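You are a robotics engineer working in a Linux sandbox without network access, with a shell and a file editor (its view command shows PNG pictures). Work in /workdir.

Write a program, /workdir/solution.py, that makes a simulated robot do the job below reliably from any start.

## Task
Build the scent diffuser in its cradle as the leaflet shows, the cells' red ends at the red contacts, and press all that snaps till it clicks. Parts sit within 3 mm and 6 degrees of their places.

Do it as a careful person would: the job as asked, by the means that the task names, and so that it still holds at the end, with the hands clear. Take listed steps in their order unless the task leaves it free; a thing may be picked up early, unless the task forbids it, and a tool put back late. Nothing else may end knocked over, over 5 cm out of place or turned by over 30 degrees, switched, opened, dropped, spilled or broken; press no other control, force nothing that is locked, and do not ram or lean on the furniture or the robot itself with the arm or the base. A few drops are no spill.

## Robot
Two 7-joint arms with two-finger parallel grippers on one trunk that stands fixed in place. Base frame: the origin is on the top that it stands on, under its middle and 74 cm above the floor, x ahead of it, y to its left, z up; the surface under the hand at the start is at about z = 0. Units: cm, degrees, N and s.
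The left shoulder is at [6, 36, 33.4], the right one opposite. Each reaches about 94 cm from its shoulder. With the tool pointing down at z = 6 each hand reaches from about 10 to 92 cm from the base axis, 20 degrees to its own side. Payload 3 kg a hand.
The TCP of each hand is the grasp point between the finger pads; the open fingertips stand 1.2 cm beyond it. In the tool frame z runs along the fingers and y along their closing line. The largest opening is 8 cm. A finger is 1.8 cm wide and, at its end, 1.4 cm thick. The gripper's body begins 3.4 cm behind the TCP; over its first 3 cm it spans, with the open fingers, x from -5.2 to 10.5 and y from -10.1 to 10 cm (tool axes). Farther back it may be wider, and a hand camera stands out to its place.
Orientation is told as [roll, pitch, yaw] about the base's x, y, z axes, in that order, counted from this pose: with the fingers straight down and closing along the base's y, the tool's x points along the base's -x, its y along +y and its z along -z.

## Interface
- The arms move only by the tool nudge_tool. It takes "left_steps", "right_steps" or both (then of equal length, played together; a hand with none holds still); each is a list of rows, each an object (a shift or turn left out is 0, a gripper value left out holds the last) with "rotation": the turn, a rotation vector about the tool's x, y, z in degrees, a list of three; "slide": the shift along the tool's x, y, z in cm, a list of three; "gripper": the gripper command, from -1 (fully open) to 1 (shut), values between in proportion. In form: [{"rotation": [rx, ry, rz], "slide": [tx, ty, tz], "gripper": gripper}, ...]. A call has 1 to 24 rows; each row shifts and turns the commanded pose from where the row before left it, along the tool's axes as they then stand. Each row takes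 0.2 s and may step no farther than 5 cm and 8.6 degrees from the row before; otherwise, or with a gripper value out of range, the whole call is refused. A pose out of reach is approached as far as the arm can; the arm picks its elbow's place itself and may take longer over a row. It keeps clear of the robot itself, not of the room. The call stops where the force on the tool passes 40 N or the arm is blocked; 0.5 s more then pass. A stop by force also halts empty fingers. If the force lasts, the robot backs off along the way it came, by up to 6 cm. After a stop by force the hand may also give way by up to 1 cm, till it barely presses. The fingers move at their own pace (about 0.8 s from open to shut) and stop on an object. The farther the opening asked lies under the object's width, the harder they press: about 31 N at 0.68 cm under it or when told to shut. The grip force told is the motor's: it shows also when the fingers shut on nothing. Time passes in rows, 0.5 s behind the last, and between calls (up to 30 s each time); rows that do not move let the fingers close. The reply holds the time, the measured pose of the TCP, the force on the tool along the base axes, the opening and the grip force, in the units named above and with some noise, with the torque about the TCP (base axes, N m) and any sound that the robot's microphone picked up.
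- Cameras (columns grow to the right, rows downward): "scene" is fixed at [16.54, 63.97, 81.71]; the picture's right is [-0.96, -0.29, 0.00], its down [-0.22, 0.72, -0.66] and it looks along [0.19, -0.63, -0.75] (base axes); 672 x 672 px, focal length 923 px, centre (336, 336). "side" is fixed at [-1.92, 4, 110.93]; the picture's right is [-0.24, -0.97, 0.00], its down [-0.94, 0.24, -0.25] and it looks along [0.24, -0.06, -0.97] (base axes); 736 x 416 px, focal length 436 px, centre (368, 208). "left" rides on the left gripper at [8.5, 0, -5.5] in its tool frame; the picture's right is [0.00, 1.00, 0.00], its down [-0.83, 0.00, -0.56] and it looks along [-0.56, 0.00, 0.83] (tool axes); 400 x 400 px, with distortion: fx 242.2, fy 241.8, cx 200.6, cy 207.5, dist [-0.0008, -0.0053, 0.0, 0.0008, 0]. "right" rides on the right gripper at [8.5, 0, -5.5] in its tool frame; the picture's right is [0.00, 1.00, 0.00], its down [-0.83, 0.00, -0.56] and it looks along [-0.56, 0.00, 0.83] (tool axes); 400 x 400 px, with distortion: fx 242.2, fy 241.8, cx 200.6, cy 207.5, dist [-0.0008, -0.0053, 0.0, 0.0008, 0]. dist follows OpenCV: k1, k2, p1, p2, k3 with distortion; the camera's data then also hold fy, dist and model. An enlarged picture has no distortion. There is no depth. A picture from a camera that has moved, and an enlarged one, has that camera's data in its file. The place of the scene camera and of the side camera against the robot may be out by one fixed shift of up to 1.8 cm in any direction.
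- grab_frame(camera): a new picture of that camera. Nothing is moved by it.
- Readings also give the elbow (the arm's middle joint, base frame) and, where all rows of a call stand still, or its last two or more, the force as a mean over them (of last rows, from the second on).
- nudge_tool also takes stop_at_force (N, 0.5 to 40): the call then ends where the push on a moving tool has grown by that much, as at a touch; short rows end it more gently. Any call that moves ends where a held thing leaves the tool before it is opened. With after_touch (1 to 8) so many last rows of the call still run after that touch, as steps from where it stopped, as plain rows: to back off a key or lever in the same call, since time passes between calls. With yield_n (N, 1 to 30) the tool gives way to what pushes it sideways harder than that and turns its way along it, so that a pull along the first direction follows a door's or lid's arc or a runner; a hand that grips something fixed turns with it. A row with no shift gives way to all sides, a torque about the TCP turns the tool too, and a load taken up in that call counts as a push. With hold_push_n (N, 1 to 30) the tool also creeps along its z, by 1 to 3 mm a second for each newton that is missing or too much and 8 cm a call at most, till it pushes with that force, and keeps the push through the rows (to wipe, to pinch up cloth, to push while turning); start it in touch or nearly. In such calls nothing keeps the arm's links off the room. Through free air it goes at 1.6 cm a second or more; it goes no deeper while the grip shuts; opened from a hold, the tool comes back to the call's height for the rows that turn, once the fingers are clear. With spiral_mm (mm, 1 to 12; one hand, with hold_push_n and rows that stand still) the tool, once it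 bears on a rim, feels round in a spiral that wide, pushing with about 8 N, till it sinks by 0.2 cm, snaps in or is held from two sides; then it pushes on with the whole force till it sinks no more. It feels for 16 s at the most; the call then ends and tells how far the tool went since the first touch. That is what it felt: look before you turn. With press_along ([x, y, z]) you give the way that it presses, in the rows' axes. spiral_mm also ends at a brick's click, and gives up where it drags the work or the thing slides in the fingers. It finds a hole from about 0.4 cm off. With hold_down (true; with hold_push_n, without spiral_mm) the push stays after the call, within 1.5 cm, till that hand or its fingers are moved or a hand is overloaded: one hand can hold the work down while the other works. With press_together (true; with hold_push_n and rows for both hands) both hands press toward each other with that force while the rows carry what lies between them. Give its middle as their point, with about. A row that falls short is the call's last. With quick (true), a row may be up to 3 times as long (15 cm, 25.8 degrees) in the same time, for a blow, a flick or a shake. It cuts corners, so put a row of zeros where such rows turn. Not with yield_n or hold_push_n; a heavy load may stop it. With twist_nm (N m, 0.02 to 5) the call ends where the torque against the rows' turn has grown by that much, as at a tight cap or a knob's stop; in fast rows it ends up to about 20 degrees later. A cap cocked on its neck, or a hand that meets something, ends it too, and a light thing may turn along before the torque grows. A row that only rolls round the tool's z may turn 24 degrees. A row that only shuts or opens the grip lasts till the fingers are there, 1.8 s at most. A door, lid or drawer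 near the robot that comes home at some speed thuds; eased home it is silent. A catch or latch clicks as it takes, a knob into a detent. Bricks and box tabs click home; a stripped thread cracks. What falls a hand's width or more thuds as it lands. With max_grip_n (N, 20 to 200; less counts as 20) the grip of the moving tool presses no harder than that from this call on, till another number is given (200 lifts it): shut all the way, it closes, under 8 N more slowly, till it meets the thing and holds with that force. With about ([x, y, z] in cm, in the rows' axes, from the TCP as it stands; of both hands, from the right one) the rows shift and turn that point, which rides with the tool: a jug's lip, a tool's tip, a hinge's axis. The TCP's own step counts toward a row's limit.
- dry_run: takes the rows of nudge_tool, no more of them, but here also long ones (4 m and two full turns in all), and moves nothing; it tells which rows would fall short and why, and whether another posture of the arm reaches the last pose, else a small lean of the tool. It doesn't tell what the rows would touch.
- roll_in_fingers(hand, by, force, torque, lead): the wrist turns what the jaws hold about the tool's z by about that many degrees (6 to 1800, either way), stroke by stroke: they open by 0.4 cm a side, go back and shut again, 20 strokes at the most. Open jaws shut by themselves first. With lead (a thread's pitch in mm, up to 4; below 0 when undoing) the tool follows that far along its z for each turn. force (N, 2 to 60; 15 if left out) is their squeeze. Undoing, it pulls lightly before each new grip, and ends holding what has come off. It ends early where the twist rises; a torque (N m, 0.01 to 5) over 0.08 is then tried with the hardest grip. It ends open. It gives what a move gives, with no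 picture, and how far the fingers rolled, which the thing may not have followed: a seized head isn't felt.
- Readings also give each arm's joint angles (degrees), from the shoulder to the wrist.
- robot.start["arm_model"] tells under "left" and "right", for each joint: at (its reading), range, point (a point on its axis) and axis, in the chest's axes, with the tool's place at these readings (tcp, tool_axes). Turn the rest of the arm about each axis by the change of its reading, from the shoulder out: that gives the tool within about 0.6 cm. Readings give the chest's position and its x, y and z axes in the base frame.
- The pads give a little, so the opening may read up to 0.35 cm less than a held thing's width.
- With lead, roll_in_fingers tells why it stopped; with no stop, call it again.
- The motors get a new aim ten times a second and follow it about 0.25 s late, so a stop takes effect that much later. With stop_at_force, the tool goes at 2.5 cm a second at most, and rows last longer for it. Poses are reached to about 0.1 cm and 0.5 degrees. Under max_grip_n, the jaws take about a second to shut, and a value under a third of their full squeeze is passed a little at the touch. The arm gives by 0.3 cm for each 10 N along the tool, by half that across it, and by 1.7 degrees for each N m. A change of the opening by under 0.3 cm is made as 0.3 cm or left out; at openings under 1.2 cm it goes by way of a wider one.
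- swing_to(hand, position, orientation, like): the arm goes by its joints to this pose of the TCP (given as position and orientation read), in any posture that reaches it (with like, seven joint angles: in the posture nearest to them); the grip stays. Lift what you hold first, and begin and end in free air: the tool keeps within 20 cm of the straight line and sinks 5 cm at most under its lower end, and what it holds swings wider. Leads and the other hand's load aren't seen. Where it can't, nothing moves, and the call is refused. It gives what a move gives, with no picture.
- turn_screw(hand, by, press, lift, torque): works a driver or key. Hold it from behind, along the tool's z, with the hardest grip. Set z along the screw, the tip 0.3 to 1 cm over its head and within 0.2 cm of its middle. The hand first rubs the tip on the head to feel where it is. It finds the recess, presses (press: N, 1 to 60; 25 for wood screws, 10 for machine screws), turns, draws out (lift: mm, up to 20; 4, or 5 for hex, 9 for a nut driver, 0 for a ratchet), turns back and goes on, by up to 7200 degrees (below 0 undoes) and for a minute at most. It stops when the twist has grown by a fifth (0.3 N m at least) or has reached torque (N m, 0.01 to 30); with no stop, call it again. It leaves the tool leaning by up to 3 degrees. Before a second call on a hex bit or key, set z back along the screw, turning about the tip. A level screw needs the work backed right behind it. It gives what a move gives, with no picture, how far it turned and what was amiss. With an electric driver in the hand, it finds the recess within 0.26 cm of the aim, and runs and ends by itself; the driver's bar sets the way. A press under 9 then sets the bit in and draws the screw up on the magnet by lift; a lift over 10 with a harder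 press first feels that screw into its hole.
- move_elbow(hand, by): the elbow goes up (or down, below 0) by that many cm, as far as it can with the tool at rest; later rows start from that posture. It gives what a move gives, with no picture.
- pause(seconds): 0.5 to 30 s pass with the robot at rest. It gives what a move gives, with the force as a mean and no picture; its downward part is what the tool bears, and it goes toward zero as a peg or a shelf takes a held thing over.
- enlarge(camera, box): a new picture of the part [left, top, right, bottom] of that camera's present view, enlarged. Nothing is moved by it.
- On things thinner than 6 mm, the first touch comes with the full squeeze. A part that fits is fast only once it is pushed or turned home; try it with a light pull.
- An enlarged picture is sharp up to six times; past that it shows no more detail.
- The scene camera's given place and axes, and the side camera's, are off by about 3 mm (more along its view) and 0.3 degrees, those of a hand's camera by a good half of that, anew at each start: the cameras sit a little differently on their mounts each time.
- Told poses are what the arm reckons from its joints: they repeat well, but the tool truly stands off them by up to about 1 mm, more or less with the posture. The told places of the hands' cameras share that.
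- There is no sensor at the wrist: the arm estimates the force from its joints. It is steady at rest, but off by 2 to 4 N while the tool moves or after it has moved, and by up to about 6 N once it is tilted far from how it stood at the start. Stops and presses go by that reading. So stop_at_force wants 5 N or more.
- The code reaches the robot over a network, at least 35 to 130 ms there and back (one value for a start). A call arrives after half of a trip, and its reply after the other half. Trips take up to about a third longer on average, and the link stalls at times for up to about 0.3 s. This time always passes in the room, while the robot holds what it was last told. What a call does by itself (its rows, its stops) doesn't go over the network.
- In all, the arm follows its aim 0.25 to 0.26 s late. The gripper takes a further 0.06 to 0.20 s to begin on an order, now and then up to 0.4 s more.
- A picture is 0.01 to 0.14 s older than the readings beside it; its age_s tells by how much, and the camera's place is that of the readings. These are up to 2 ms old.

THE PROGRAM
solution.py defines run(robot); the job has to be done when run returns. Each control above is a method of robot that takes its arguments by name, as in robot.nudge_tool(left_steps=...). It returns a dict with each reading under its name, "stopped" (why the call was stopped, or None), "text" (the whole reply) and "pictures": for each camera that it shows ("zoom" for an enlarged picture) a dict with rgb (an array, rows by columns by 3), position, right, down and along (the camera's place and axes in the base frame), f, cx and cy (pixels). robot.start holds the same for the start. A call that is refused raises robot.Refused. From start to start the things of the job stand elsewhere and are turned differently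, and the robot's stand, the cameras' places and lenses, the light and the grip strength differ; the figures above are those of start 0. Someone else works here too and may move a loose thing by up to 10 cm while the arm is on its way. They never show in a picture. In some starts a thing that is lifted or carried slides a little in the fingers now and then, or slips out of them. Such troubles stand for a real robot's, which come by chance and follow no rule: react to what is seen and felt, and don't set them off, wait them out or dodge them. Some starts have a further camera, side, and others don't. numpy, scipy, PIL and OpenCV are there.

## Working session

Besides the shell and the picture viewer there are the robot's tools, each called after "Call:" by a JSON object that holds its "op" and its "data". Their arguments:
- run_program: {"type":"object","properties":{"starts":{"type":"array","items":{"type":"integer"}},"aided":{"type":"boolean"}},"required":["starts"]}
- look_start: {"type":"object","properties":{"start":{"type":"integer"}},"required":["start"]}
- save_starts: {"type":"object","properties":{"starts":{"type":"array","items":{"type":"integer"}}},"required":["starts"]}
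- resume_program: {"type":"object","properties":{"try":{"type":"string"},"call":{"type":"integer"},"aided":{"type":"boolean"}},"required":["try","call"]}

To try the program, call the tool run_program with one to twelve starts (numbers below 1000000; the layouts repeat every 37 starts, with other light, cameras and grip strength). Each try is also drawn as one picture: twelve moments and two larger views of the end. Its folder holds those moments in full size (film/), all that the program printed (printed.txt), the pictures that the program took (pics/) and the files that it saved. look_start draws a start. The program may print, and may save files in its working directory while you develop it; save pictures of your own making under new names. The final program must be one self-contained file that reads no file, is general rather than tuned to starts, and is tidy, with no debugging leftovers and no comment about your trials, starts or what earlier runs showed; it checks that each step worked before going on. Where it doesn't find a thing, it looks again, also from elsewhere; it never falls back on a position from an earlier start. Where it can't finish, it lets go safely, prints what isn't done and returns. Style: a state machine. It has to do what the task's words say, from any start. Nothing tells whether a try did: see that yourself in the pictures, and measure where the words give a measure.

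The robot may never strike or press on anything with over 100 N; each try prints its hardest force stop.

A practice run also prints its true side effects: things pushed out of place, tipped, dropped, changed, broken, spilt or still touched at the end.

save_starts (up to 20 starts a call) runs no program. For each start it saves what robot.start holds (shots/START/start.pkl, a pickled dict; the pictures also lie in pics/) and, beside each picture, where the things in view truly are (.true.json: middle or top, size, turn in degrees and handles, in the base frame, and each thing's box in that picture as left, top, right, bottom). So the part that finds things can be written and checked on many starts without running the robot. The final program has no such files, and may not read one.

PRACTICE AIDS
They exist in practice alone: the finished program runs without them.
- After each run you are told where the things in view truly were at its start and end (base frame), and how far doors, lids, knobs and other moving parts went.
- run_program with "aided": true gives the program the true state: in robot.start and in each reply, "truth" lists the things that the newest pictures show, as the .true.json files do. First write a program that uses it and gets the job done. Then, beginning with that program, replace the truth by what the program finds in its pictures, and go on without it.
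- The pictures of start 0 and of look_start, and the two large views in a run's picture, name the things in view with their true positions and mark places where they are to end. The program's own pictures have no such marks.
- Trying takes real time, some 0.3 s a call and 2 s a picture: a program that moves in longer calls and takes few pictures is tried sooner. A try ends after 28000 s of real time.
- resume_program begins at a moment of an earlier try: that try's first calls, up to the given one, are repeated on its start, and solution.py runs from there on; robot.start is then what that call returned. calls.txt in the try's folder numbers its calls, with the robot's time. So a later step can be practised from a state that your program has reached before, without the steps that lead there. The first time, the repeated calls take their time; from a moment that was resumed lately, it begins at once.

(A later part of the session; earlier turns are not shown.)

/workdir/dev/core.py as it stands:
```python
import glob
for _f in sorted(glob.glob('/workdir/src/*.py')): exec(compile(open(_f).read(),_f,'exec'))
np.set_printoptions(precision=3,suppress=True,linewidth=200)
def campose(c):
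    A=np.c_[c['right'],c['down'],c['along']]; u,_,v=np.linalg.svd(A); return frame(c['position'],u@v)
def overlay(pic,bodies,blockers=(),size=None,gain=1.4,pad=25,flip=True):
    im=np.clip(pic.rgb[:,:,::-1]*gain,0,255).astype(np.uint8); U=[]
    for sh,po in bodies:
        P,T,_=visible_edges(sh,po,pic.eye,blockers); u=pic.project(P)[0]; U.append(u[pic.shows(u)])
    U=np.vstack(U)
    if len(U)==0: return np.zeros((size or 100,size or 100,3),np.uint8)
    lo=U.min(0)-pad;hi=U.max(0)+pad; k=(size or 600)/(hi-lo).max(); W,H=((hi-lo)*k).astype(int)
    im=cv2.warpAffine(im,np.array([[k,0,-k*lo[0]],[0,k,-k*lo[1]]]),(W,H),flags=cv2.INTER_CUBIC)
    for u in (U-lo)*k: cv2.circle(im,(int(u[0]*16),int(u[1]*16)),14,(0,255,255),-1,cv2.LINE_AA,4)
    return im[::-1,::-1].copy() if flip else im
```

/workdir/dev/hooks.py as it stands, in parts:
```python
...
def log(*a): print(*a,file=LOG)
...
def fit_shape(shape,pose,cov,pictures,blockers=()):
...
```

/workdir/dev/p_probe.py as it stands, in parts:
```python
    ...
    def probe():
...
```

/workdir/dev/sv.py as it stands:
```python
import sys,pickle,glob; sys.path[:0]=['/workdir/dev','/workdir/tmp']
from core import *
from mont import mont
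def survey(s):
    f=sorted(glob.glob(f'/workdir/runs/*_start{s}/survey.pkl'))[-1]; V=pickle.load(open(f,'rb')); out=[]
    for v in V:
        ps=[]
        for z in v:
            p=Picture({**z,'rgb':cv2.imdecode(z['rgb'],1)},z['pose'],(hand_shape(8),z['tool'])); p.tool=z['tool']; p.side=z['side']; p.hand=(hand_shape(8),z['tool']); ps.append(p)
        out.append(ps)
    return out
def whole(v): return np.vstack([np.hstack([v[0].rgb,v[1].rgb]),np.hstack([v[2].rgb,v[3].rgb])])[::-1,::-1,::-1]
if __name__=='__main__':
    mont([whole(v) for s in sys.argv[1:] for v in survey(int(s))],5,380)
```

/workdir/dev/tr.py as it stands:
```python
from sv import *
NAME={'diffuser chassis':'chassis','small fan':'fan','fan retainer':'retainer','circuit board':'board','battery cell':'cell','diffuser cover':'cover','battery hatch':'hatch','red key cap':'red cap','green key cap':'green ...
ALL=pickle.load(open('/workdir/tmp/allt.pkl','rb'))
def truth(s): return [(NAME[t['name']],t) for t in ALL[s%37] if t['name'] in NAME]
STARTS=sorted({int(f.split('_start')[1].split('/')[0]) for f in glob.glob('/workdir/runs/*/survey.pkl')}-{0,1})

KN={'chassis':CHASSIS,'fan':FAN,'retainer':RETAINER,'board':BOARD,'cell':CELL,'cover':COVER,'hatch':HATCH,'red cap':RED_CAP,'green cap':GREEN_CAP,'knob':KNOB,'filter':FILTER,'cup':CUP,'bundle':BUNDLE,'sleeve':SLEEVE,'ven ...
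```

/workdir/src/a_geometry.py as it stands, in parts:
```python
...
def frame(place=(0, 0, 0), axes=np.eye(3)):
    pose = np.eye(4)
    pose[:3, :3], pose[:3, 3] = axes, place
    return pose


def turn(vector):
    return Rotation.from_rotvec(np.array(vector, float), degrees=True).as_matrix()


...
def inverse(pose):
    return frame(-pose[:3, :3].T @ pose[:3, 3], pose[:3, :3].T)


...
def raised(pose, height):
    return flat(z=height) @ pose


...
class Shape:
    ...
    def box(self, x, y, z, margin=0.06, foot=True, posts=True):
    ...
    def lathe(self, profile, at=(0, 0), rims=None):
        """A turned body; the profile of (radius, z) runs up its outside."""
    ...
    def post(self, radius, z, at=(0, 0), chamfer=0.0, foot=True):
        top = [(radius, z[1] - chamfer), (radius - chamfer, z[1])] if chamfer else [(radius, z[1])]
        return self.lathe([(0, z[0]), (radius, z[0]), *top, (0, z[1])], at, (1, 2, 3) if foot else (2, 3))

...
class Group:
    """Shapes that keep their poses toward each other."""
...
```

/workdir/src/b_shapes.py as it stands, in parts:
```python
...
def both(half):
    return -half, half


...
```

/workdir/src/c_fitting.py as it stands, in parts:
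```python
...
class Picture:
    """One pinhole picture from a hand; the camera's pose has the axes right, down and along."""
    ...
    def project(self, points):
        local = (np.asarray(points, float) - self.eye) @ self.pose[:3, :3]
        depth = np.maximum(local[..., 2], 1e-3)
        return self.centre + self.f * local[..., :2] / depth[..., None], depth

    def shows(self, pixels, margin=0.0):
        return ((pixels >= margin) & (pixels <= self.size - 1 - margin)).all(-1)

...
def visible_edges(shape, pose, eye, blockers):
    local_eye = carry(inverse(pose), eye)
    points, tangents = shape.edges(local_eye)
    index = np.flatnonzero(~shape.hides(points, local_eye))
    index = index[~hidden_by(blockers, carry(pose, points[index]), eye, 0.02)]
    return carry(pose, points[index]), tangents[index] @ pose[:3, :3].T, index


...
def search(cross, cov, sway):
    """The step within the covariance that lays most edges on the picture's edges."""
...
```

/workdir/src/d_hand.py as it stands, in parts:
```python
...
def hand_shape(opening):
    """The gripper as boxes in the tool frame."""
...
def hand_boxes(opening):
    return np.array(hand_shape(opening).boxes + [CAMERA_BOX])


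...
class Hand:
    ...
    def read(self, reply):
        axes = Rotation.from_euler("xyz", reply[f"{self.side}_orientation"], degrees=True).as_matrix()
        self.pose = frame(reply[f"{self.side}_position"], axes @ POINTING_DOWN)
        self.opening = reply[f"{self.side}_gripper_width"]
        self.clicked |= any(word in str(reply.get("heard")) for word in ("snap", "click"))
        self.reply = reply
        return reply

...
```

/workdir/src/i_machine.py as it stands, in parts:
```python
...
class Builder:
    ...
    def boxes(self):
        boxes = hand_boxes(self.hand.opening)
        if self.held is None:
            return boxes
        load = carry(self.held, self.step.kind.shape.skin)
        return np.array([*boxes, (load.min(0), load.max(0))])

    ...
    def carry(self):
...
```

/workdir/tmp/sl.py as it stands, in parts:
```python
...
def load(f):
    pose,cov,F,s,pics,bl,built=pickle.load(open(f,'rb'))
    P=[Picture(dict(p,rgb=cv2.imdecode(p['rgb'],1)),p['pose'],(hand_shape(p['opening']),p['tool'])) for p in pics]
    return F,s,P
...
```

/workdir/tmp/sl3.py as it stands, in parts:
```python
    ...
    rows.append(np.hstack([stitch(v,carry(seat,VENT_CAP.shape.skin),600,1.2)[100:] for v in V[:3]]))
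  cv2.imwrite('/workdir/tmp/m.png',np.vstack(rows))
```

Call:
{"op": "run_program", "data": {"starts": [39,42]}}

```text
start 39: the program ran to its end; ended at 123 s after 1419 calls; force stops 0; side effects: none; picture: runs/028_start39/film.png
truly, at the start (base frame, cm): diffuser chassis middle [32.4, 31.6, 1.6], turned -98.0 degrees; small fan middle [42.1, 5.5, 0.5], turned 0.0 degrees; circuit board middle [41.1, 34.3, 1.4], turned 114.0 degrees; filter pad middle [29.6, -11.4, 0.5], turned 29.0 degrees; scented tube bundle middle [31.4, -25.4, 3.4], turned 108.0 degrees; fan retainer middle [34.9, 0.3, 0.5], turned 117.0 degrees; fan retainer middle [32.3, 10.1, 0.5], turned -18.0 degrees; battery cell middle [42.2, -2.7, 0.7], turned 62.0 degrees; battery cell middle [46.8, 12.6, 0.7], turned -122.0 degrees; diffuser cover middle [14.0, 4.1, 1.7], turned -84.0 degrees; battery hatch middle [3.6, 15.4, 0.8], turned 5.0 degrees; speed knob middle [11.2, -15.2, 0.8], turned 25.0 degrees; green key cap middle [31.1, 3.2, 0.6], turned 3.0 degrees; red key cap middle [19.7, -16.4, 0.6], turned 5.0 degrees; turret cup middle [20.5, -34.4, 1.7], turned -90.0 degrees; clear sleeve middle [42.6, -13.3, 2.8], turned 109.0 degrees
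truly, at the end (base frame, cm): diffuser chassis middle [32.4, 31.6, 1.6], turned -98.0 degrees; small fan middle [42.1, 5.5, 0.5], turned 0.0 degrees; circuit board middle [41.1, 34.3, 1.4], turned 114.0 degrees; filter pad middle [29.6, -11.4, 0.5], turned 29.0 degrees; scented tube bundle middle [31.4, -25.4, 3.4], turned 108.0 degrees; fan retainer middle [34.9, 0.3, 0.5], turned 117.0 degrees; fan retainer middle [32.3, 10.1, 0.5], turned -18.0 degrees; battery cell middle [42.2, -2.7, 0.7], turned 62.0 degrees; battery cell middle [46.8, 12.6, 0.7], turned -122.0 degrees; diffuser cover middle [14.0, 4.1, 1.7], turned -84.0 degrees; battery hatch middle [3.6, 15.4, 0.8], turned 5.0 degrees; speed knob middle [11.2, -15.2, 0.8], turned 25.0 degrees; green key cap middle [31.1, 3.2, 0.6], turned 3.0 degrees; red key cap middle [19.7, -16.4, 0.6], turned 5.0 degrees; turret cup middle [20.5, -34.4, 1.7], turned -90.0 degrees; clear sleeve middle [42.6, -13.3, 2.8], turned 109.0 degrees

start 42: the program ran to its end; ended at 199 s after 1418 calls; force stops 0; side effects: none; picture: runs/028_start42/film.png
truly, at the start (base frame, cm): diffuser chassis middle [29.9, -11.2, 1.6], turned -90.0 degrees; small fan middle [39.1, 4.3, 0.5], turned 174.0 degrees; circuit board middle [39.9, -10.7, 1.4], turned -95.0 degrees; filter pad middle [28.7, -55.0, 0.5], turned 47.0 degrees; scented tube bundle middle [39.7, -69.8, 3.4], turned 110.0 degrees; fan retainer middle [57.3, -7.9, 0.5], turned -89.0 degrees; fan retainer middle [37.2, -25.4, 0.5], turned 41.0 degrees; battery cell middle [44.0, -18.3, 0.7], turned 65.0 degrees; battery cell middle [43.9, -36.2, 0.7], turned -100.0 degrees; diffuser cover middle [22.9, -68.6, 1.7], turned -166.0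 degrees; battery hatch middle [12.4, -19.8, 0.8], turned 135.0 degrees; speed knob middle [36.6, -16.8, 0.8], turned -24.0 degrees; green key cap middle [37.0, -43.2, 0.6], turned 32.0 degrees; red key cap middle [44.6, -41.4, 0.6], turned -82.0 degrees; turret cup middle [15.8, -53.8, 1.7], turned 76.0 degrees; clear sleeve middle [42.7, -58.0, 2.8], turned -90.0 degrees
truly, at the end (base frame, cm): diffuser chassis middle [29.9, -11.2, 1.6], turned -90.0 degrees; small fan middle [39.1, 4.3, 0.5], turned 174.0 degrees; circuit board middle [39.9, -10.7, 1.4], turned -95.0 degrees; filter pad middle [28.7, -55.0, 0.5], turned 47.0 degrees; scented tube bundle middle [39.7, -69.8, 3.4], turned 110.0 degrees; fan retainer middle [57.3, -7.9, 0.5], turned -89.0 degrees; fan retainer middle [37.2, -25.4, 0.5], turned 41.0 degrees; battery cell middle [44.0, -18.3, 0.7], turned 65.0 degrees; battery cell middle [43.9, -36.2, 0.7], turned -100.0 degrees; diffuser cover middle [22.9, -68.6, 1.7], turned -166.0 degrees; battery hatch middle [12.4, -19.8, 0.8], turned 135.0 degrees; speed knob middle [36.6, -16.8, 0.8], turned -24.0 degrees; green key cap middle [37.0, -43.2, 0.6], turned 32.0 degrees; red key cap middle [44.6, -41.4, 0.6], turned -82.0 degrees; turret cup middle [15.8, -53.8, 1.7], turned 76.0 degrees; clear sleeve middle [42.7, -58.0, 2.8], turned -90.0 degrees
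```

```bash
cd /workdir && cat > dev/t_probe.py <<'E'
exec(open('/workdir/dev/core.py').read())
import pickle,re,collections
D=sum((pickle.load(open(f,'rb')) for f in glob.glob('/workdir/runs/028_*/probe.pkl')),[])
def why(r):
    if 'fall short' not in r: return 'ok'
    m=re.search(r'\(row (\d+): (.*?); short',r); return m[2][:45] if m else r[:80]
if __name__=='__main__':
    print(len(D),collections.Counter(why(d[5]) for d in D)); print({(d[0],tuple(d[1].round(1))) for d in D})
    print([d[5] for d in D if 'meet' in d[5]][3][:700])
    for lo,hi in [(0,.8),(.8,.9),(.9,.95),(.95,1),(1,1.04),(1.04,1.1)]:
        print(lo,hi,dict(collections.Counter(why(d[5])[-18:] for d in D if lo<=d[3]<hi)))
E
python dev/t_probe.py
```

```text
2800 Counter({'ok': 2203, 'the arm would meet the other arm': 287, "the arm would meet the robot's body": 205, 'joint 4 at its end (1 is at the shoulder)': 53, 'joint 2, 4 at its end (1 is at the shoulder)': 35, 'the arm is stretched': 7, 'joint 1, 4 at its end (1 is at the shoulder)': 5, 'joint 4, 7 at its end (1 is at the shoulder)': 2, 'joint 5, 6 at its end (1 is at the shoulder)': 1, 'joint 7 at its end (1 is at the shoulder)': 1, 'joint 3, 7 at its end (1 is at the shoulder)': 1})
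{('left', (np.float64(6.0), np.float64(36.0), np.float64(33.4))), ('right', (np.float64(6.0), np.float64(-36.0), np.float64(33.4)))}
left hand would fall short: row 6, 7, 8 (row 6: the arm would meet the other arm; short by 4.6 cm and 0.0 degrees; no clear posture reaches the last pose from here; it does with the tool turned by [-11.0, 10.0, 0.0] degrees about the base axes)
0 0.8 {'ok': 1247, 'meet the other arm': 153, "t the robot's body": 55}
0.8 0.9 {'ok': 356, 'meet the other arm': 40, "t the robot's body": 20, 's at the shoulder)': 2}
0.9 0.95 {'ok': 194, 'meet the other arm': 20, "t the robot's body": 9, 's at the shoulder)': 7}
0.95 1 {'ok': 182, 's at the shoulder)': 15, 'meet the other arm': 22, "t the robot's body": 18}
1 1.04 {'ok': 156, 'meet the other arm': 18, "t the robot's body": 46, 's at the shoulder)': 13}
1.04 1.1 {'s at the shoulder)': 61, "t the robot's body": 57, 'e arm is stretched': 7, 'ok': 68, 'meet the other arm': 34}
```

```bash
cd /workdir && cat > tmp/pp.py <<'E'
exec(open('/workdir/dev/t_probe.py').read().split("if __name__")[0])
COL={'ok':(0,160,0),'oth':(0,0,255),'bod':(255,0,0),'j':(0,160,255)}
lab=np.array(['ok' if why(d[5])=='ok' else 'oth' if 'other' in why(d[5]) else 'bod' if 'body' in why(d[5]) else 'j' for d in D])
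T=np.array([d[2] for d in D]); S=np.array([1 if d[0]=='left' else -1 for d in D]); st=np.array([d[3] for d in D])
first=np.array([int(re.search(r'\(row (\d+)',d[5])[1])-d[4] if l!='ok' else 0 for d,l in zip(D,lab)])
W=T[:,:3,3]-20.7*T[:,:3,2]
def panel(P,t):
    im=np.full((330,760,3),255,np.uint8); f=lambda x,y:(int(400-y*6.2),int(290-x*6.2))
    for c in((0,0),(6,36),(6,-36)): cv2.circle(im,f(*c),43,(0,0,0),1)
    for p,s,l,k in zip(P,S,lab,st):
        if k<1: cv2.circle(im,f(p[0],p[1]*s),2,COL[l],-1)
    cv2.putText(im,t,(5,15),0,.5,0); return im
if __name__=='__main__':
    cv2.imwrite('tmp/m.png',np.vstack([panel(T[:,:3,3],'tcp'),panel(W,'wrist')]))
    print(collections.Counter(zip(lab.tolist(),first.tolist())))
E
python tmp/pp.py
```

```text
Counter({('ok', 0): 2203, ('oth', -2): 215, ('bod', -2): 83, ('bod', 0): 80, ('j', -2): 68, ('oth', -3): 51, ('bod', -1): 39, ('j', 0): 19, ('j', -1): 18, ('oth', -4): 7, ('oth', -1): 4, ('oth', -9): 3, ('oth', 0): 2, ('oth', -8): 2, ('bod', -4): 1, ('oth', -10): 1, ('oth', -7): 1, ('bod', -3): 1, ('bod', -10): 1, ('oth', -5): 1})
```

View /workdir/tmp/m.png

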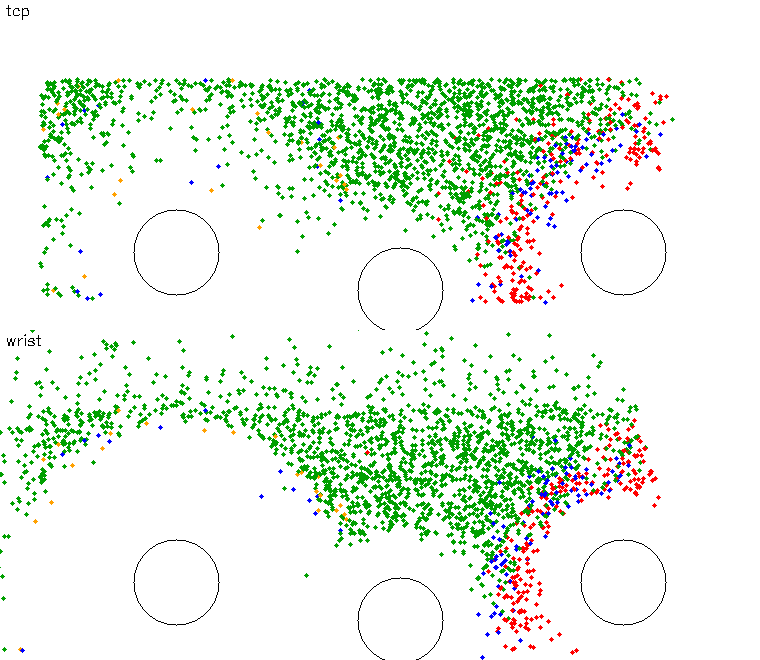

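```bash
cd /workdir && cat > tmp/pq.py <<'E'
exec(open('/workdir/tmp/pp.py').read().split("if __name__")[0])
B=hand_boxes(8.)
def axis_gap(boxes,T,c,top):
    P=np.array([(*c,z) for z in np.arange(0,top+.1,1.)]); l=carry(inverse(T),P)
    o=np.maximum(boxes[:,0]-l[:,None],l[:,None]-boxes[:,1]); return np.linalg.norm(np.maximum(o,0),axis=2).min()
short=np.array([float(re.search(r'short by ([\d.]+)',d[5])[1]) if l!='ok' else 0 for d,l in zip(D,lab)])
F=[]
for t,s,k in zip(T,S,first):
    hi=raised(t,max(7,16-t[2,3])); w=t[:3,3]-20.7*t[:3,2]
    F.append((np.linalg.norm(w[:2]-(6,-36*s)),axis_gap(B,t,(6,-36*s),40),axis_gap(B,t,(6,36*s),40),axis_gap(B,t,(0,0),40),np.linalg.norm(w[:2]-(6,36*s)),axis_gap(B[6:],t,(6,-36*s),3)))
F=np.array(F)
def pan(i,j,xr,yr,sel,t):
    im=np.full((380,380,3),255,np.uint8); f=lambda x,y:(int((x-xr[0])/(xr[1]-xr[0])*360+15),int(365-(y-yr[0])/(yr[1]-yr[0])*350))
    for x in range(xr[0],xr[1]+1,2): cv2.putText(im,str(x),f(x,yr[0]),0,.3,0)
    for y in range(yr[0],yr[1]+1,2): cv2.putText(im,str(y),(0,f(0,y)[1]),0,.3,0)
    for p,l,k in zip(F[sel],lab[sel],first[sel]): cv2.circle(im,f(p[i],p[j]),2,COL[l],-1 if k>=-1 else 1)
    cv2.putText(im,t,(35,12),0,.4,0); return im
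m=st<1
cv2.imwrite('tmp/m.png',np.hstack([pan(0,1,(12,40),(6,30),m,'wrist-other / gap other'),pan(4,2,(12,40),(6,30),m,'wrist-own / gap own'),pan(0,3,(12,50),(4,20),m&(F[:,0]>27),'wrist-other / gap trunk')]))
E
python tmp/pq.py
```

```text
Traceback (most recent call last):
  File "/workdir/tmp/pq.py", line 1, in <module>
    exec(open('/workdir/tmp/pp.py').read().split("if __name__")[0])
    ~~~~^^^^^^^^^^^^^^^^^^^^^^^^^^^^^^^^^^^^^^^^^^^^^^^^^^^^^^^^^^^
  File "<string>", line 1
    exec(open('/workdir/dev/t_probe.py').read().split("
                                                      ^
SyntaxError: unterminated string literal (detected at line 1)
```

View /workdir/tmp/m.png

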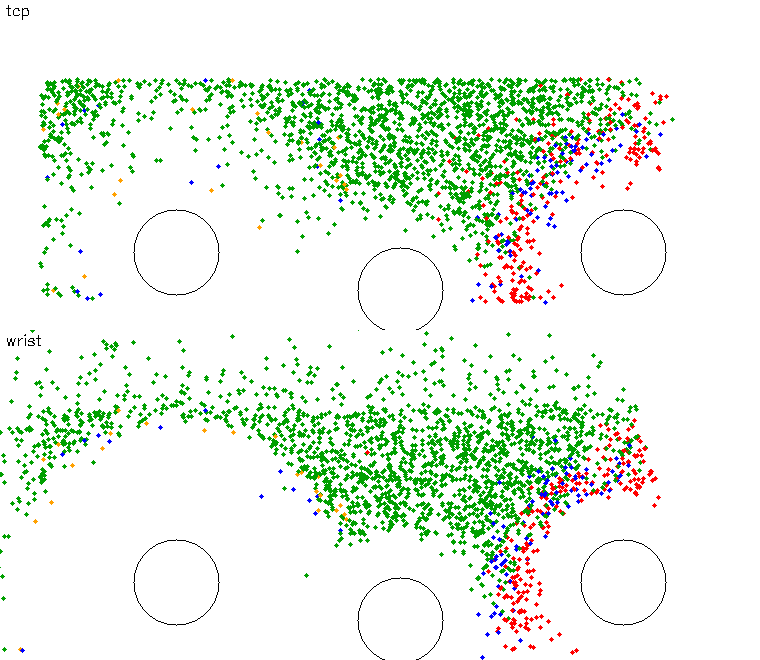

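```bash
cd /workdir && sed -i '1s/.*/exec(open("\/workdir\/tmp\/pp.py").read().rsplit("if __name__",1)[0])/' tmp/pq.py && python tmp/pq.py
```

```text
(no output)
```

View /workdir/tmp/m.png

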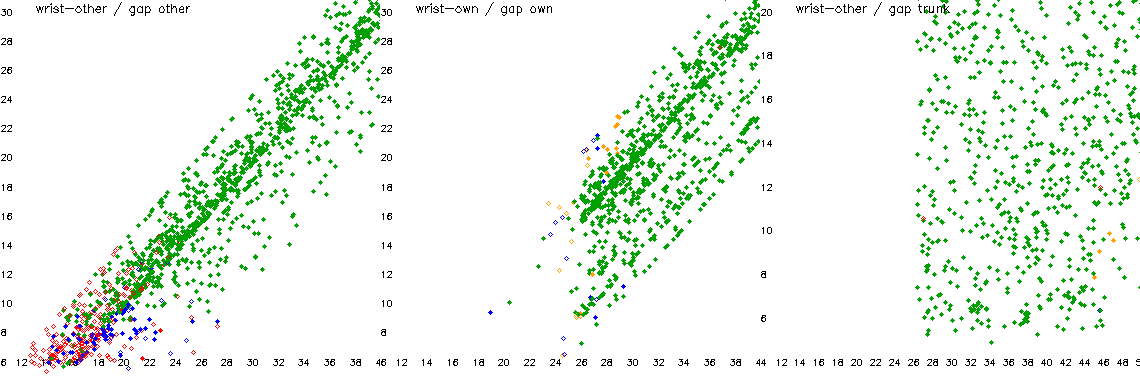

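```bash
cd /workdir && ls runs/028_start39 runs/028_start39/film shots | head -70 | tr '\n' ' '; python - <<'E'
import cv2,numpy as np,glob
a=cv2.imread('start0/pics/000_side.png'); f=sorted(glob.glob('runs/028_start39/film/*')); b=cv2.imread(f[-1]); print(b.shape)
b=cv2.resize(b,(int(b.shape[1]*416/b.shape[0]),416)); cv2.imwrite('tmp/m.png',np.hstack([a,b]))
E
```

```text
runs/028_start39: calls.txt f001_chassis_probe_calibrate.jpg f001_chassis_probe_calibrate.pkl f002_chassis_probe_calibrate.jpg f002_chassis_probe_calibrate.pkl film film.png log.txt pics printed.txt probe.pkl solution.py  runs/028_start39/film: 00_0s.png 01_11s.png 02_24s.png 03_34s.png 04_44s.png 05_54s.png 06_70s.png 07_82s.png 08_92s.png 09_102s.png 10_114s.png 11_123s.png  shots: 0 1 10 11 12 13 14 15 16 17 18 19 2 20 21 22 23 24 25 26 27 28 29 3 30 31 32 33 34 35 36 4 5 6 7 8 9 (400, 640, 3)
```

View /workdir/tmp/m.png

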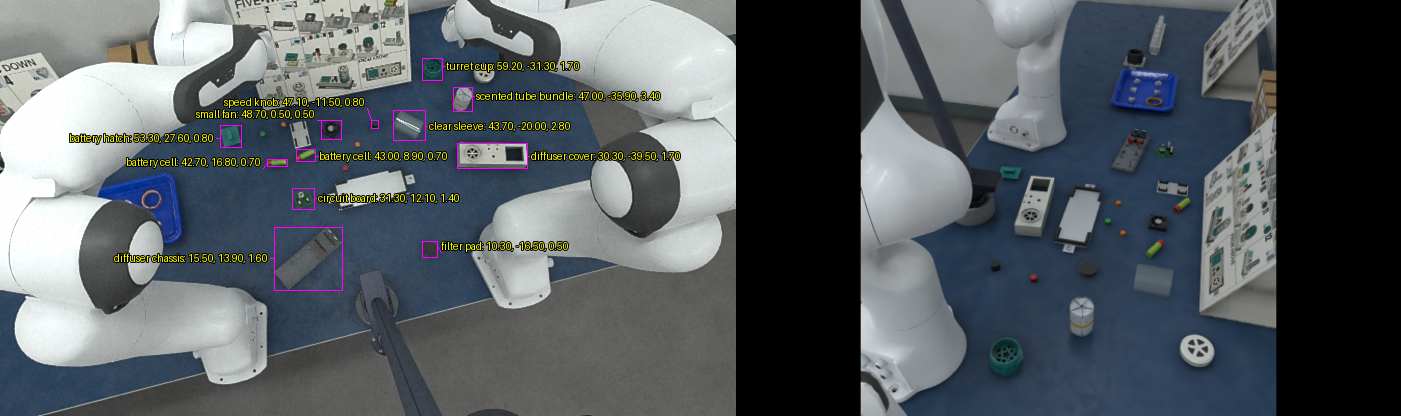

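```bash
cd /workdir && cat dev/t_room.py | head -30; cat > tmp/mast.py <<'E'
exec(open('/workdir/dev/core.py').read())
import pickle,sys
M=Group((Shape(.3).post(5.5,(0,4)).box((-6,7),both(2.5),(6,10)),np.eye(4)),(Shape(.6).box(both(1.7),both(1.7),(0,45)),frame((-3,0,8),turn((0,-18,0)))))
ims=[]
def show(p):
    u,d=p.project(np.array([[0,0,8.]]))
    if not p.shows(u,10)[0]: return
    k=14*d[0]/p.f*1.0; A=np.array([[k,0,200-k*u[0,0]],[0,k,200-k*u[0,1]]]); im=cv2.warpAffine(np.clip(p.rgb[:,:,::-1]*1.5,0,255).astype(np.uint8),A,(400,400))
    for q in p.project(visible_edges(M,np.eye(4),p.eye,())[0])[0]@A[:,:2].T+A[:,2]:
        if abs(q).max()<999: cv2.circle(im,(int(q[0]),int(q[1])),1,(0,255,255),-1)
    ims.append(im)
for s in range(37):
    S=pickle.load(open(f'shots/{s}/start.pkl','rb'))
    for c in ('scene','side'):
        if c in S['pictures'] and len(ims)<40: d=S['pictures'][c]; show(Picture(d,campose(d),None))
print(len(ims)); ims=ims[::max(1,len(ims)//8)][:8]; cv2.imwrite('tmp/m.png',np.vstack([np.hstack(ims[:4]),np.hstack(ims[4:8])]))
E
python tmp/mast.py
```

```text
from tr import *
import time
from types import SimpleNamespace as NS
KINDS={k.name:k for k in [CRADLE,RACK]+[s.kind for s in LEAFLET]}
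def fake(side):
    h=Hand.__new__(Hand); h.side=side; h.outward=1 if side=='left' else -1; h.shoulder=np.array([6,36*h.outward,33.4]); h.roll_middle=-45*h.outward; h.out_of_reach=[]; h.opening=8
    h.pose=h.pose_at(38,65*h.outward,44); return h
HANDS=[fake('left'),fake('right')]
def bench_of(s):
    found=[Thing(KINDS[n],p) for n,p in pickle.load(open(f'/workdir/tmp/found_{s}.pkl','rb'))]
    F=Finder(sum(survey(s),[]),Grid(flat(-8,-100),(90,180),.25)); b=Bench(); b.room=Room(F,found,HANDS)
    b.loose=[t for t in found if t.kind not in(CRADLE,RACK)]; b.fixtures=[t for t in found if t.kind is RACK]
    c=[t for t in found if t.kind is CRADLE][0]; b.work=flat(*c.pose[:2,3],.6,wrapped(heading(c.pose[:3,0])+90,180)-90); return b
def plot(b,k=3):
    im=np.zeros((125*k,240*k,3),np.uint8); px=lambda P:(np.c_[(125-P[:,1])*k,(105-P[:,0])*k]).astype(int)
    for u in px(b.room.grid.places(*np.nonzero(b.room.bare))): cv2.circle(im,tuple(u),1,(60,40,30),-1)
    P=b.room.points[np.argsort(b.room.points[:,2])]; C=cv2.applyColorMap(np.clip(P[:,2:]*8,0,255).astype(np.uint8),cv2.COLORMAP_JET)[:,0]
    for u,c in zip(px(P),C): cv2.circle(im,tuple(u),1,c.tolist(),-1)
    for t in b.loose+b.fixtures+b.placed(): cv2.polylines(im,[cv2.convexHull(px(t.points()).astype(np.int32))],True,(255,255,255))
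    return im
if __name__=='__main__':
    ims=[]
    for s in STARTS[:9]:
        t0=time.time(); b=bench_of(s); print(s,len(b.room.points),round(heading(b.room.grid.pose[:3,0])),round(heading(b.work[:3,0])+90),f'{time.time()-t0:.1f}s'); ims.append(plot(b)); pickle.dump((b.room.__dict__),open(f'/workdir/tmp/room_{s}.pkl','wb'))
    mont(ims,3,640)
40
```

View /workdir/tmp/m.png

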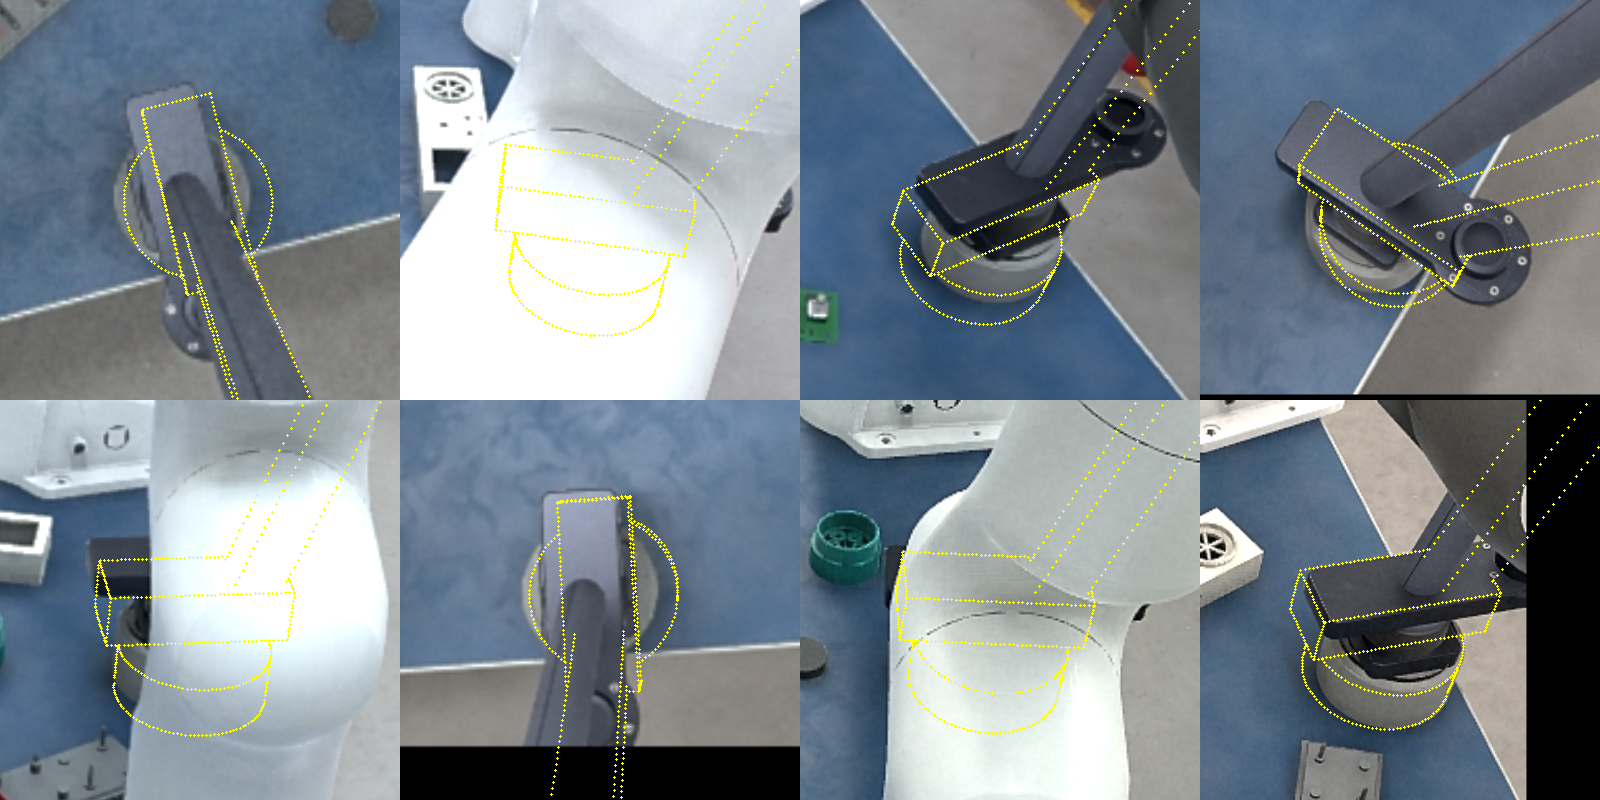

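```bash
cd /workdir && cat > dev/stats.py <<'E'
import re,glob,sys,collections,numpy as np
S=collections.defaultdict(list)
for f in sum((glob.glob(f'/workdir/runs/{a}*/log.txt') for a in sys.argv[1:]),[]):
    last=None
    for l in open(f):
        m=re.match(r'\s+\d+_(\w+?)_(approach|grasp|carry|set_down|align|check|try_on|press|look_for)_(\w+) s([\d.]+) n(\d+) p\d+ d\[(.*)\]',l)
        if not m: last=None; continue
        k=(m[1],{'approach':'app','check':'chk'}.get(m[2],'work' if m[3]=='work' else 'held')); v=(float(m[4]),int(m[5]),*map(float,m[6].split()))
        if k==last and k[1] in('app','held'):
            if v[0]>S[k][-1][0]+.05: S[k][-1]=v
        else: S[k].append(v)
        last=k
for n in dict.fromkeys(k[0] for k in S):
    o=f'{n:9}'
    for w in('app','held','work','chk'):
        A=np.array(S[n,w])
        if len(A): s=np.sort(A[:,0]); o+=f' | {w} {s[0]:.2f} {s[min(1,len(s)-1)]:.2f} {np.median(s):.2f} n{int(A[:,1].min())}'+(f' dz{A[:,4].min():.2f}..{A[:,4].max():.2f} xy{abs(A[:,2:4]).max():.2f} t{abs(A[:,5:7]).max():.1f}' if w=='chk' else '')
    print(o)
E
python dev/stats.py 026 025; grep -h -B1 -A1 "left the tool" runs/026_start*/log.txt | cut -c1-150 | grep -v "^--" | head -30; cat dev/tr.py
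```

```text
chassis   | app 0.26 0.51 0.57 n939 | held 0.52 0.53 0.58 n868 | work 0.69 0.69 0.73 n81 | chk 0.56 0.57 0.58 n1396 dz0.00..0.11 xy0.07 t0.2
fan       | app 0.77 0.78 0.79 n292 | held 0.67 0.67 0.78 n242 | work 0.41 0.43 0.54 n455 | chk 0.77 0.79 0.84 n277 dz-0.00..0.08 xy0.13 t0.2
retainer  | app 0.77 0.78 0.81 n121 | held 0.67 0.70 0.81 n70 | work 0.43 0.44 0.50 n641 | chk 0.75 0.76 0.80 n119 dz0.03..0.15 xy0.13 t0.3
board     | app 0.62 0.64 0.66 n515 | held 0.54 0.55 0.59 n299 | work 0.47 0.48 0.52 n1164 | chk 0.61 0.64 0.64 n502 dz-0.02..0.06 xy0.10 t0.2
cell      | app 0.62 0.64 0.76 n151 | held 0.61 0.62 0.75 n108 | work 0.39 0.42 0.53 n749 | chk 0.63 0.63 0.70 n168 dz0.02..0.20 xy0.17 t2.5
cover     | app 0.62 0.65 0.71 n416 | held 0.65 0.67 0.72 n346 | work 0.00 0.00 0.00 n0 | chk 0.63 0.66 0.68 n633 dz-0.03..0.15 xy0.09 t0.5
hatch     | app 0.54 0.57 0.57 n348 | held 0.46 0.47 0.50 n203 | work 0.42 0.44 0.49 n490 | chk 0.40 0.49 0.53 n320 dz-0.08..-0.03 xy0.07 t1.3
cap       | app 0.02 0.71 0.79 n152 | held 0.64 0.71 0.80 n90 | work 0.39 0.40 0.54 n370 | chk 0.65 0.65 0.73 n151 dz-0.13..0.02 xy0.21 t0.8
knob      | app 0.52 0.52 0.57 n182 | held 0.54 0.56 0.60 n116 | work 0.47 0.52 0.56 n747 | chk 0.55 0.57 0.58 n181 dz0.01..0.08 xy0.16 t2.1
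pad       | app 0.34 0.34 0.42 n160 | held 0.16 0.17 0.58 n139 | work 0.47 0.50 0.56 n686 | chk 0.47 0.54 0.64 n112 dz-0.26..-0.04 xy0.22 t3.2
cup       | app 0.63 0.75 0.78 n642 | held 0.65 0.66 0.74 n564 | work 0.47 0.50 0.55 n525 | chk 0.75 0.76 0.77 n620 dz0.01..0.09 xy0.07 t0.2
bundle    | app 0.52 0.56 0.58 n672 | held 0.49 0.50 0.53 n662 | work 0.50 0.50 0.52 n1410 | chk 0.55 0.55 0.57 n665 dz-0.02..0.05 xy0.08 t0.4
sleeve    | app 0.26 0.37 0.53 n488 | held 0.15 0.16 0.49 n466 | work 0.50 0.50 0.53 n1935 | chk 0.57 0.60 0.60 n420 dz0.01..0.07 xy0.06 t0.3
    034_retainer_grasp_genexpr s0.81 n78 p1 d[ 0.03  0.01 -0.06 -0.07  0.09 -0.  ]
     # 246  row 20 (left hand): the held thing left the tool  F[ 1.9 -0.7  1. ] w0.0
     ~ slid #246 t246.4 (held 7.0s) carry [ 0.04 -0.05  0.91] -> [-4.25  0.04  3.43] [ 31.1 -23.1   3.6] y154.0 t0 w0.0 tcp[ 34.07 -20.03   7.  ]
  carry cost 6.8 stage [38.5 13.   0. ] [-27.5, 6.7, -5.0, 165.0, 4.7, 28.2, 1.1]
     # 569  row 4 (right hand): the held thing left the tool {'heard': 'thud'} F[-0.8 -1.6  0.5] w1.55
     ~ slid #569 t581.4 (held 13.3s) set_down [4.41 0.01 2.51] -> [1.92 0.73 9.31] [38.8 12.3  1.7] y-159.0 t0 w1.55 tcp[33.9  11.27  9.81]
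    097_cap_approach_genexpr s0.77 n153 p1 d[-0.1   0.04 -0.04 -0.   -0.04 -0.  ]
     # 764  row 2 (left hand): the held thing left the tool  F[-2.2 -1.1 -0.6] w0.0
  !! grasp: the part is gone from the fingers call 764 t 763 (array([50.24, -6.07,  3.35]), 0.0, [54.3, 38.6, -10.4, 112.0, 12.2, 30.2, 35.6])
  !! align: the part doesn't show in the fingers call 1364 t 1289 (array([ 29.63, -21.45,  20.21]), 5.45, [45.4, 22.6, 23.9, 110.1, -12.0, 49.5, -29.1
     # 1366  row 3 (left hand): the held thing left the tool  F[ 1.6 -0.7  0.2] w4.2
     ~ slid #1366 t1291.4 (held 63.8s) recover [-0.05 -0.14  4.28] -> [-0.1  -0.67 13.27] [ 29.  -21.4  10.3] y-133.0 t10 w4.2 tcp[ 29.63 -21.44  23.5
    058_cell_approach_genexpr s0.62 n186 p2 d[-0.33 -0.09 -0.05  0.22  0.07 -0.66]
     # 419  row 2 (right hand): the held thing left the tool  F[-0.1  1.3  0.2] w0.0
  !! grasp: the part is gone from the fingers call 419 t 396 (array([47.18, -1.58,  3.59]), 0.0, [32.9, 29.9, 6.1, 128.2, -7.2, 22.3, -63.0])
    132_pad_approach_genexpr s0.47 n167 p1 d[-0.16  0.09 -0.29 -0.01 -0.08  0.  ]
     # 890  row 1 (right hand): the held thing left the tool  F[ 0.5 -1.2  1.4] w2.86
    133_pad_grasp_genexpr s0.61 n143 p4 d[-0.07  0.06 -0.06  0.75 -1.34 -0.  ]
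    134_pad_grasp_genexpr s0.61 n143 p4 d[-0.07  0.06 -0.06  0.76 -1.33 -0.  ]
     # 900  row 5 (right hand): the held thing left the tool  F[-1.2 -1.   0.6] w3.33
     ~ slid #900 t896.4 (held 4.1s) carry [ 0.27 -0.01  0.97] -> [-1.34  0.6   6.27] [16.8  5.9  0.5] y-39.0 t0 w3.33 tcp[18.28  6.07  6.77]
from sv import *
NAME={'diffuser chassis':'chassis','small fan':'fan','fan retainer':'retainer','circuit board':'board','battery cell':'cell','diffuser cover':'cover','battery hatch':'hatch','red key cap':'red cap','green key cap':'green cap','speed knob':'knob','filter pad':'filter','turret cup':'cup','scented tube bundle':'bundle','clear sleeve':'sleeve','vent cap':'vent cap'}
ALL=pickle.load(open('/workdir/tmp/allt.pkl','rb'))
def truth(s): return [(NAME[t['name']],t) for t in ALL[s%37] if t['name'] in NAME]
STARTS=sorted({int(f.split('_start')[1].split('/')[0]) for f in glob.glob('/workdir/runs/*/survey.pkl')}-{0,1})

KN={'chassis':CHASSIS,'fan':FAN,'retainer':RETAINER,'board':BOARD,'cell':CELL,'cover':COVER,'hatch':HATCH,'red cap':RED_CAP,'green cap':GREEN_CAP,'knob':KNOB,'filter':FILTER,'cup':CUP,'bundle':BUNDLE,'sleeve':SLEEVE,'vent cap':VENT_CAP}
```

```bash
cd /workdir && grep -h "pad_approach" runs/026_start*/log.txt | cut -c1-100; python - <<'E'
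import cv2,numpy as np,glob
f=sorted(glob.glob('runs/026_start*/f*_pad_approach*.jpg'))[:4]
cv2.imwrite('tmp/m.png',np.hstack([cv2.resize(np.clip(cv2.imread(x)*1.5,0,255).astype(np.uint8),(380,380)) for x in f])); print([cv2.imread(x).shape for x in f])
E
```

```text
    121_pad_approach_genexpr s0.34 n161 p4 d[ 0.07 -0.06 -0.    0.04  0.03  0.  ]
    128_pad_approach_genexpr s0.58 n168 p1 d[-0.26 -0.02 -0.28  0.    0.04  0.  ]
    134_pad_approach_genexpr s0.37 n160 p4 d[-0.19 -0.2   0.03  0.09 -0.14 -0.  ]
    132_pad_approach_genexpr s0.47 n167 p1 d[-0.16  0.09 -0.29 -0.01 -0.08  0.  ]
    126_pad_approach_genexpr s0.34 n164 p4 d[-0.13  0.11  0.01 -0.09  0.02 -0.  ]
[(800, 1200, 3), (400, 400, 3), (800, 1200, 3), (400, 400, 3)]
```

View /workdir/tmp/m.png

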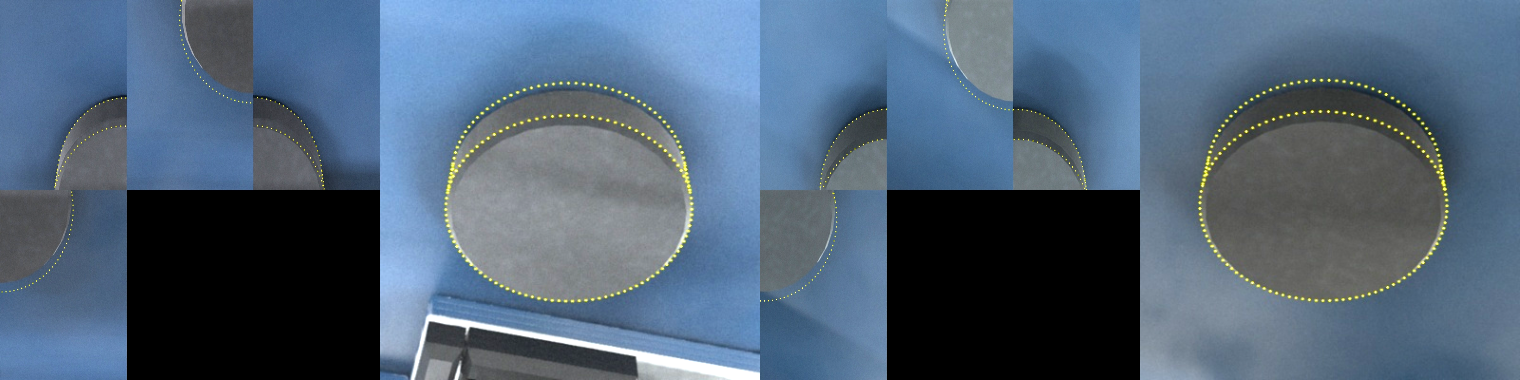

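```bash
cd /workdir && cat > dev/ld.py <<'E'
exec(open('/workdir/dev/core.py').read())
import pickle
def unpack(d): return Picture(dict(d,rgb=cv2.imdecode(d['rgb'],1)),d['pose'],(hand_shape(d['opening']),d['tool']))
def load(f):
    pose,cov,fp,s,pics,bl,built=pickle.load(open(f,'rb')); return pose,cov,fp,s,[unpack(p) for p in pics],bl,built
E
cat > tmp/ff.py <<'E'
exec(open('/workdir/dev/ld.py').read())
D=[load(f) for f in sorted(glob.glob('runs/02[56]*/f*_pad_approach*.pkl'))]; R=[]
for r,c,h,cb in itertools.product((1.92,1.95,1.98),(.08,.12,.16),(.85,.9,1.0),(0,1)):
    sh=Shape(.12).lathe([(0,0),*([(r-c,0),(r,c)] if cb else [(r,0)]),(r,h-c),(r-c,h),(0,h)],rims=(2,3,4) if cb else None)
    F=[fit_shape(sh,d[0],d[1],d[4],[d[4][0].hand]) for d in D]; R.append((round(np.mean([f.support for f in F]),3),round(min(f.support for f in F),2),r,c,h,cb,round(float(np.mean([f.pose[2,3] for f in F])),3)))
for x in sorted(R)[::-1][:7]: print(*x)
E
python tmp/ff.py; grep -h -A12 "== step 12" runs/026_start52/log.txt | cut -c1-120
```

```text
0.654 0.62 1.98 0.12 0.9 1 -0.038
0.644 0.61 1.95 0.12 0.85 1 0.17
0.636 0.59 1.98 0.12 0.85 1 0.032
0.634 0.6 1.95 0.12 0.9 1 0.098
0.61 0.56 1.98 0.12 0.85 0 0.016
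0.604 0.39 1.92 0.12 0.85 1 0.238
0.598 0.56 1.95 0.12 0.85 0 0.152
== step 12 filter pad call 759 t 696 real 762
  plan right cost 0.1 at [ 47.93 -41.59   1.7 ] yaw 75 lean 0 final True call 759
    126_pad_approach_genexpr s0.34 n164 p4 d[-0.13  0.11  0.01 -0.09  0.02 -0.  ]
    127_pad_grasp_genexpr s0.33 n142 p4 d[-0.08  0.04  0.03  0.1   0.47 -0.  ]
    128_pad_grasp_genexpr s0.54 n142 p4 d[ 0.01  0.25 -0.27 -1.36  0.03  0.01]
  carry cost 0.5 seat [-16.6, 0.9, 61.7, 166.0, 0.9, 14.5, -105.4]
    129_pad_align_genexpr s0.61 n145 p4 d[ 0.08 -0.04 -0.   -0.32  0.23  0.01]
    130_pad_align_genexpr s0.61 n145 p4 d[ 0.08 -0.04 -0.   -0.33  0.23  0.01]
    131_pad_align_work s0.55 n1196 p4 d[ 0.06  0.05 -0.   -0.02 -0.02  0.08]
    132_pad_align_genexpr s0.60 n142 p4 d[-0.04 -0.01 -0.01  0.21 -0.17 -0.01]
    133_pad_align_genexpr s0.60 n141 p4 d[-0.04 -0.01 -0.01  0.22 -0.17 -0.01]
    134_pad_align_work s0.57 n1077 p4 d[-0.02  0.01  0.03  0.05 -0.01 -0.02]
     # 820  row 6 (right hand): touch  F[2.6 0.1 2.7] w3.4 off[-0.   -0.01  0.02]
```

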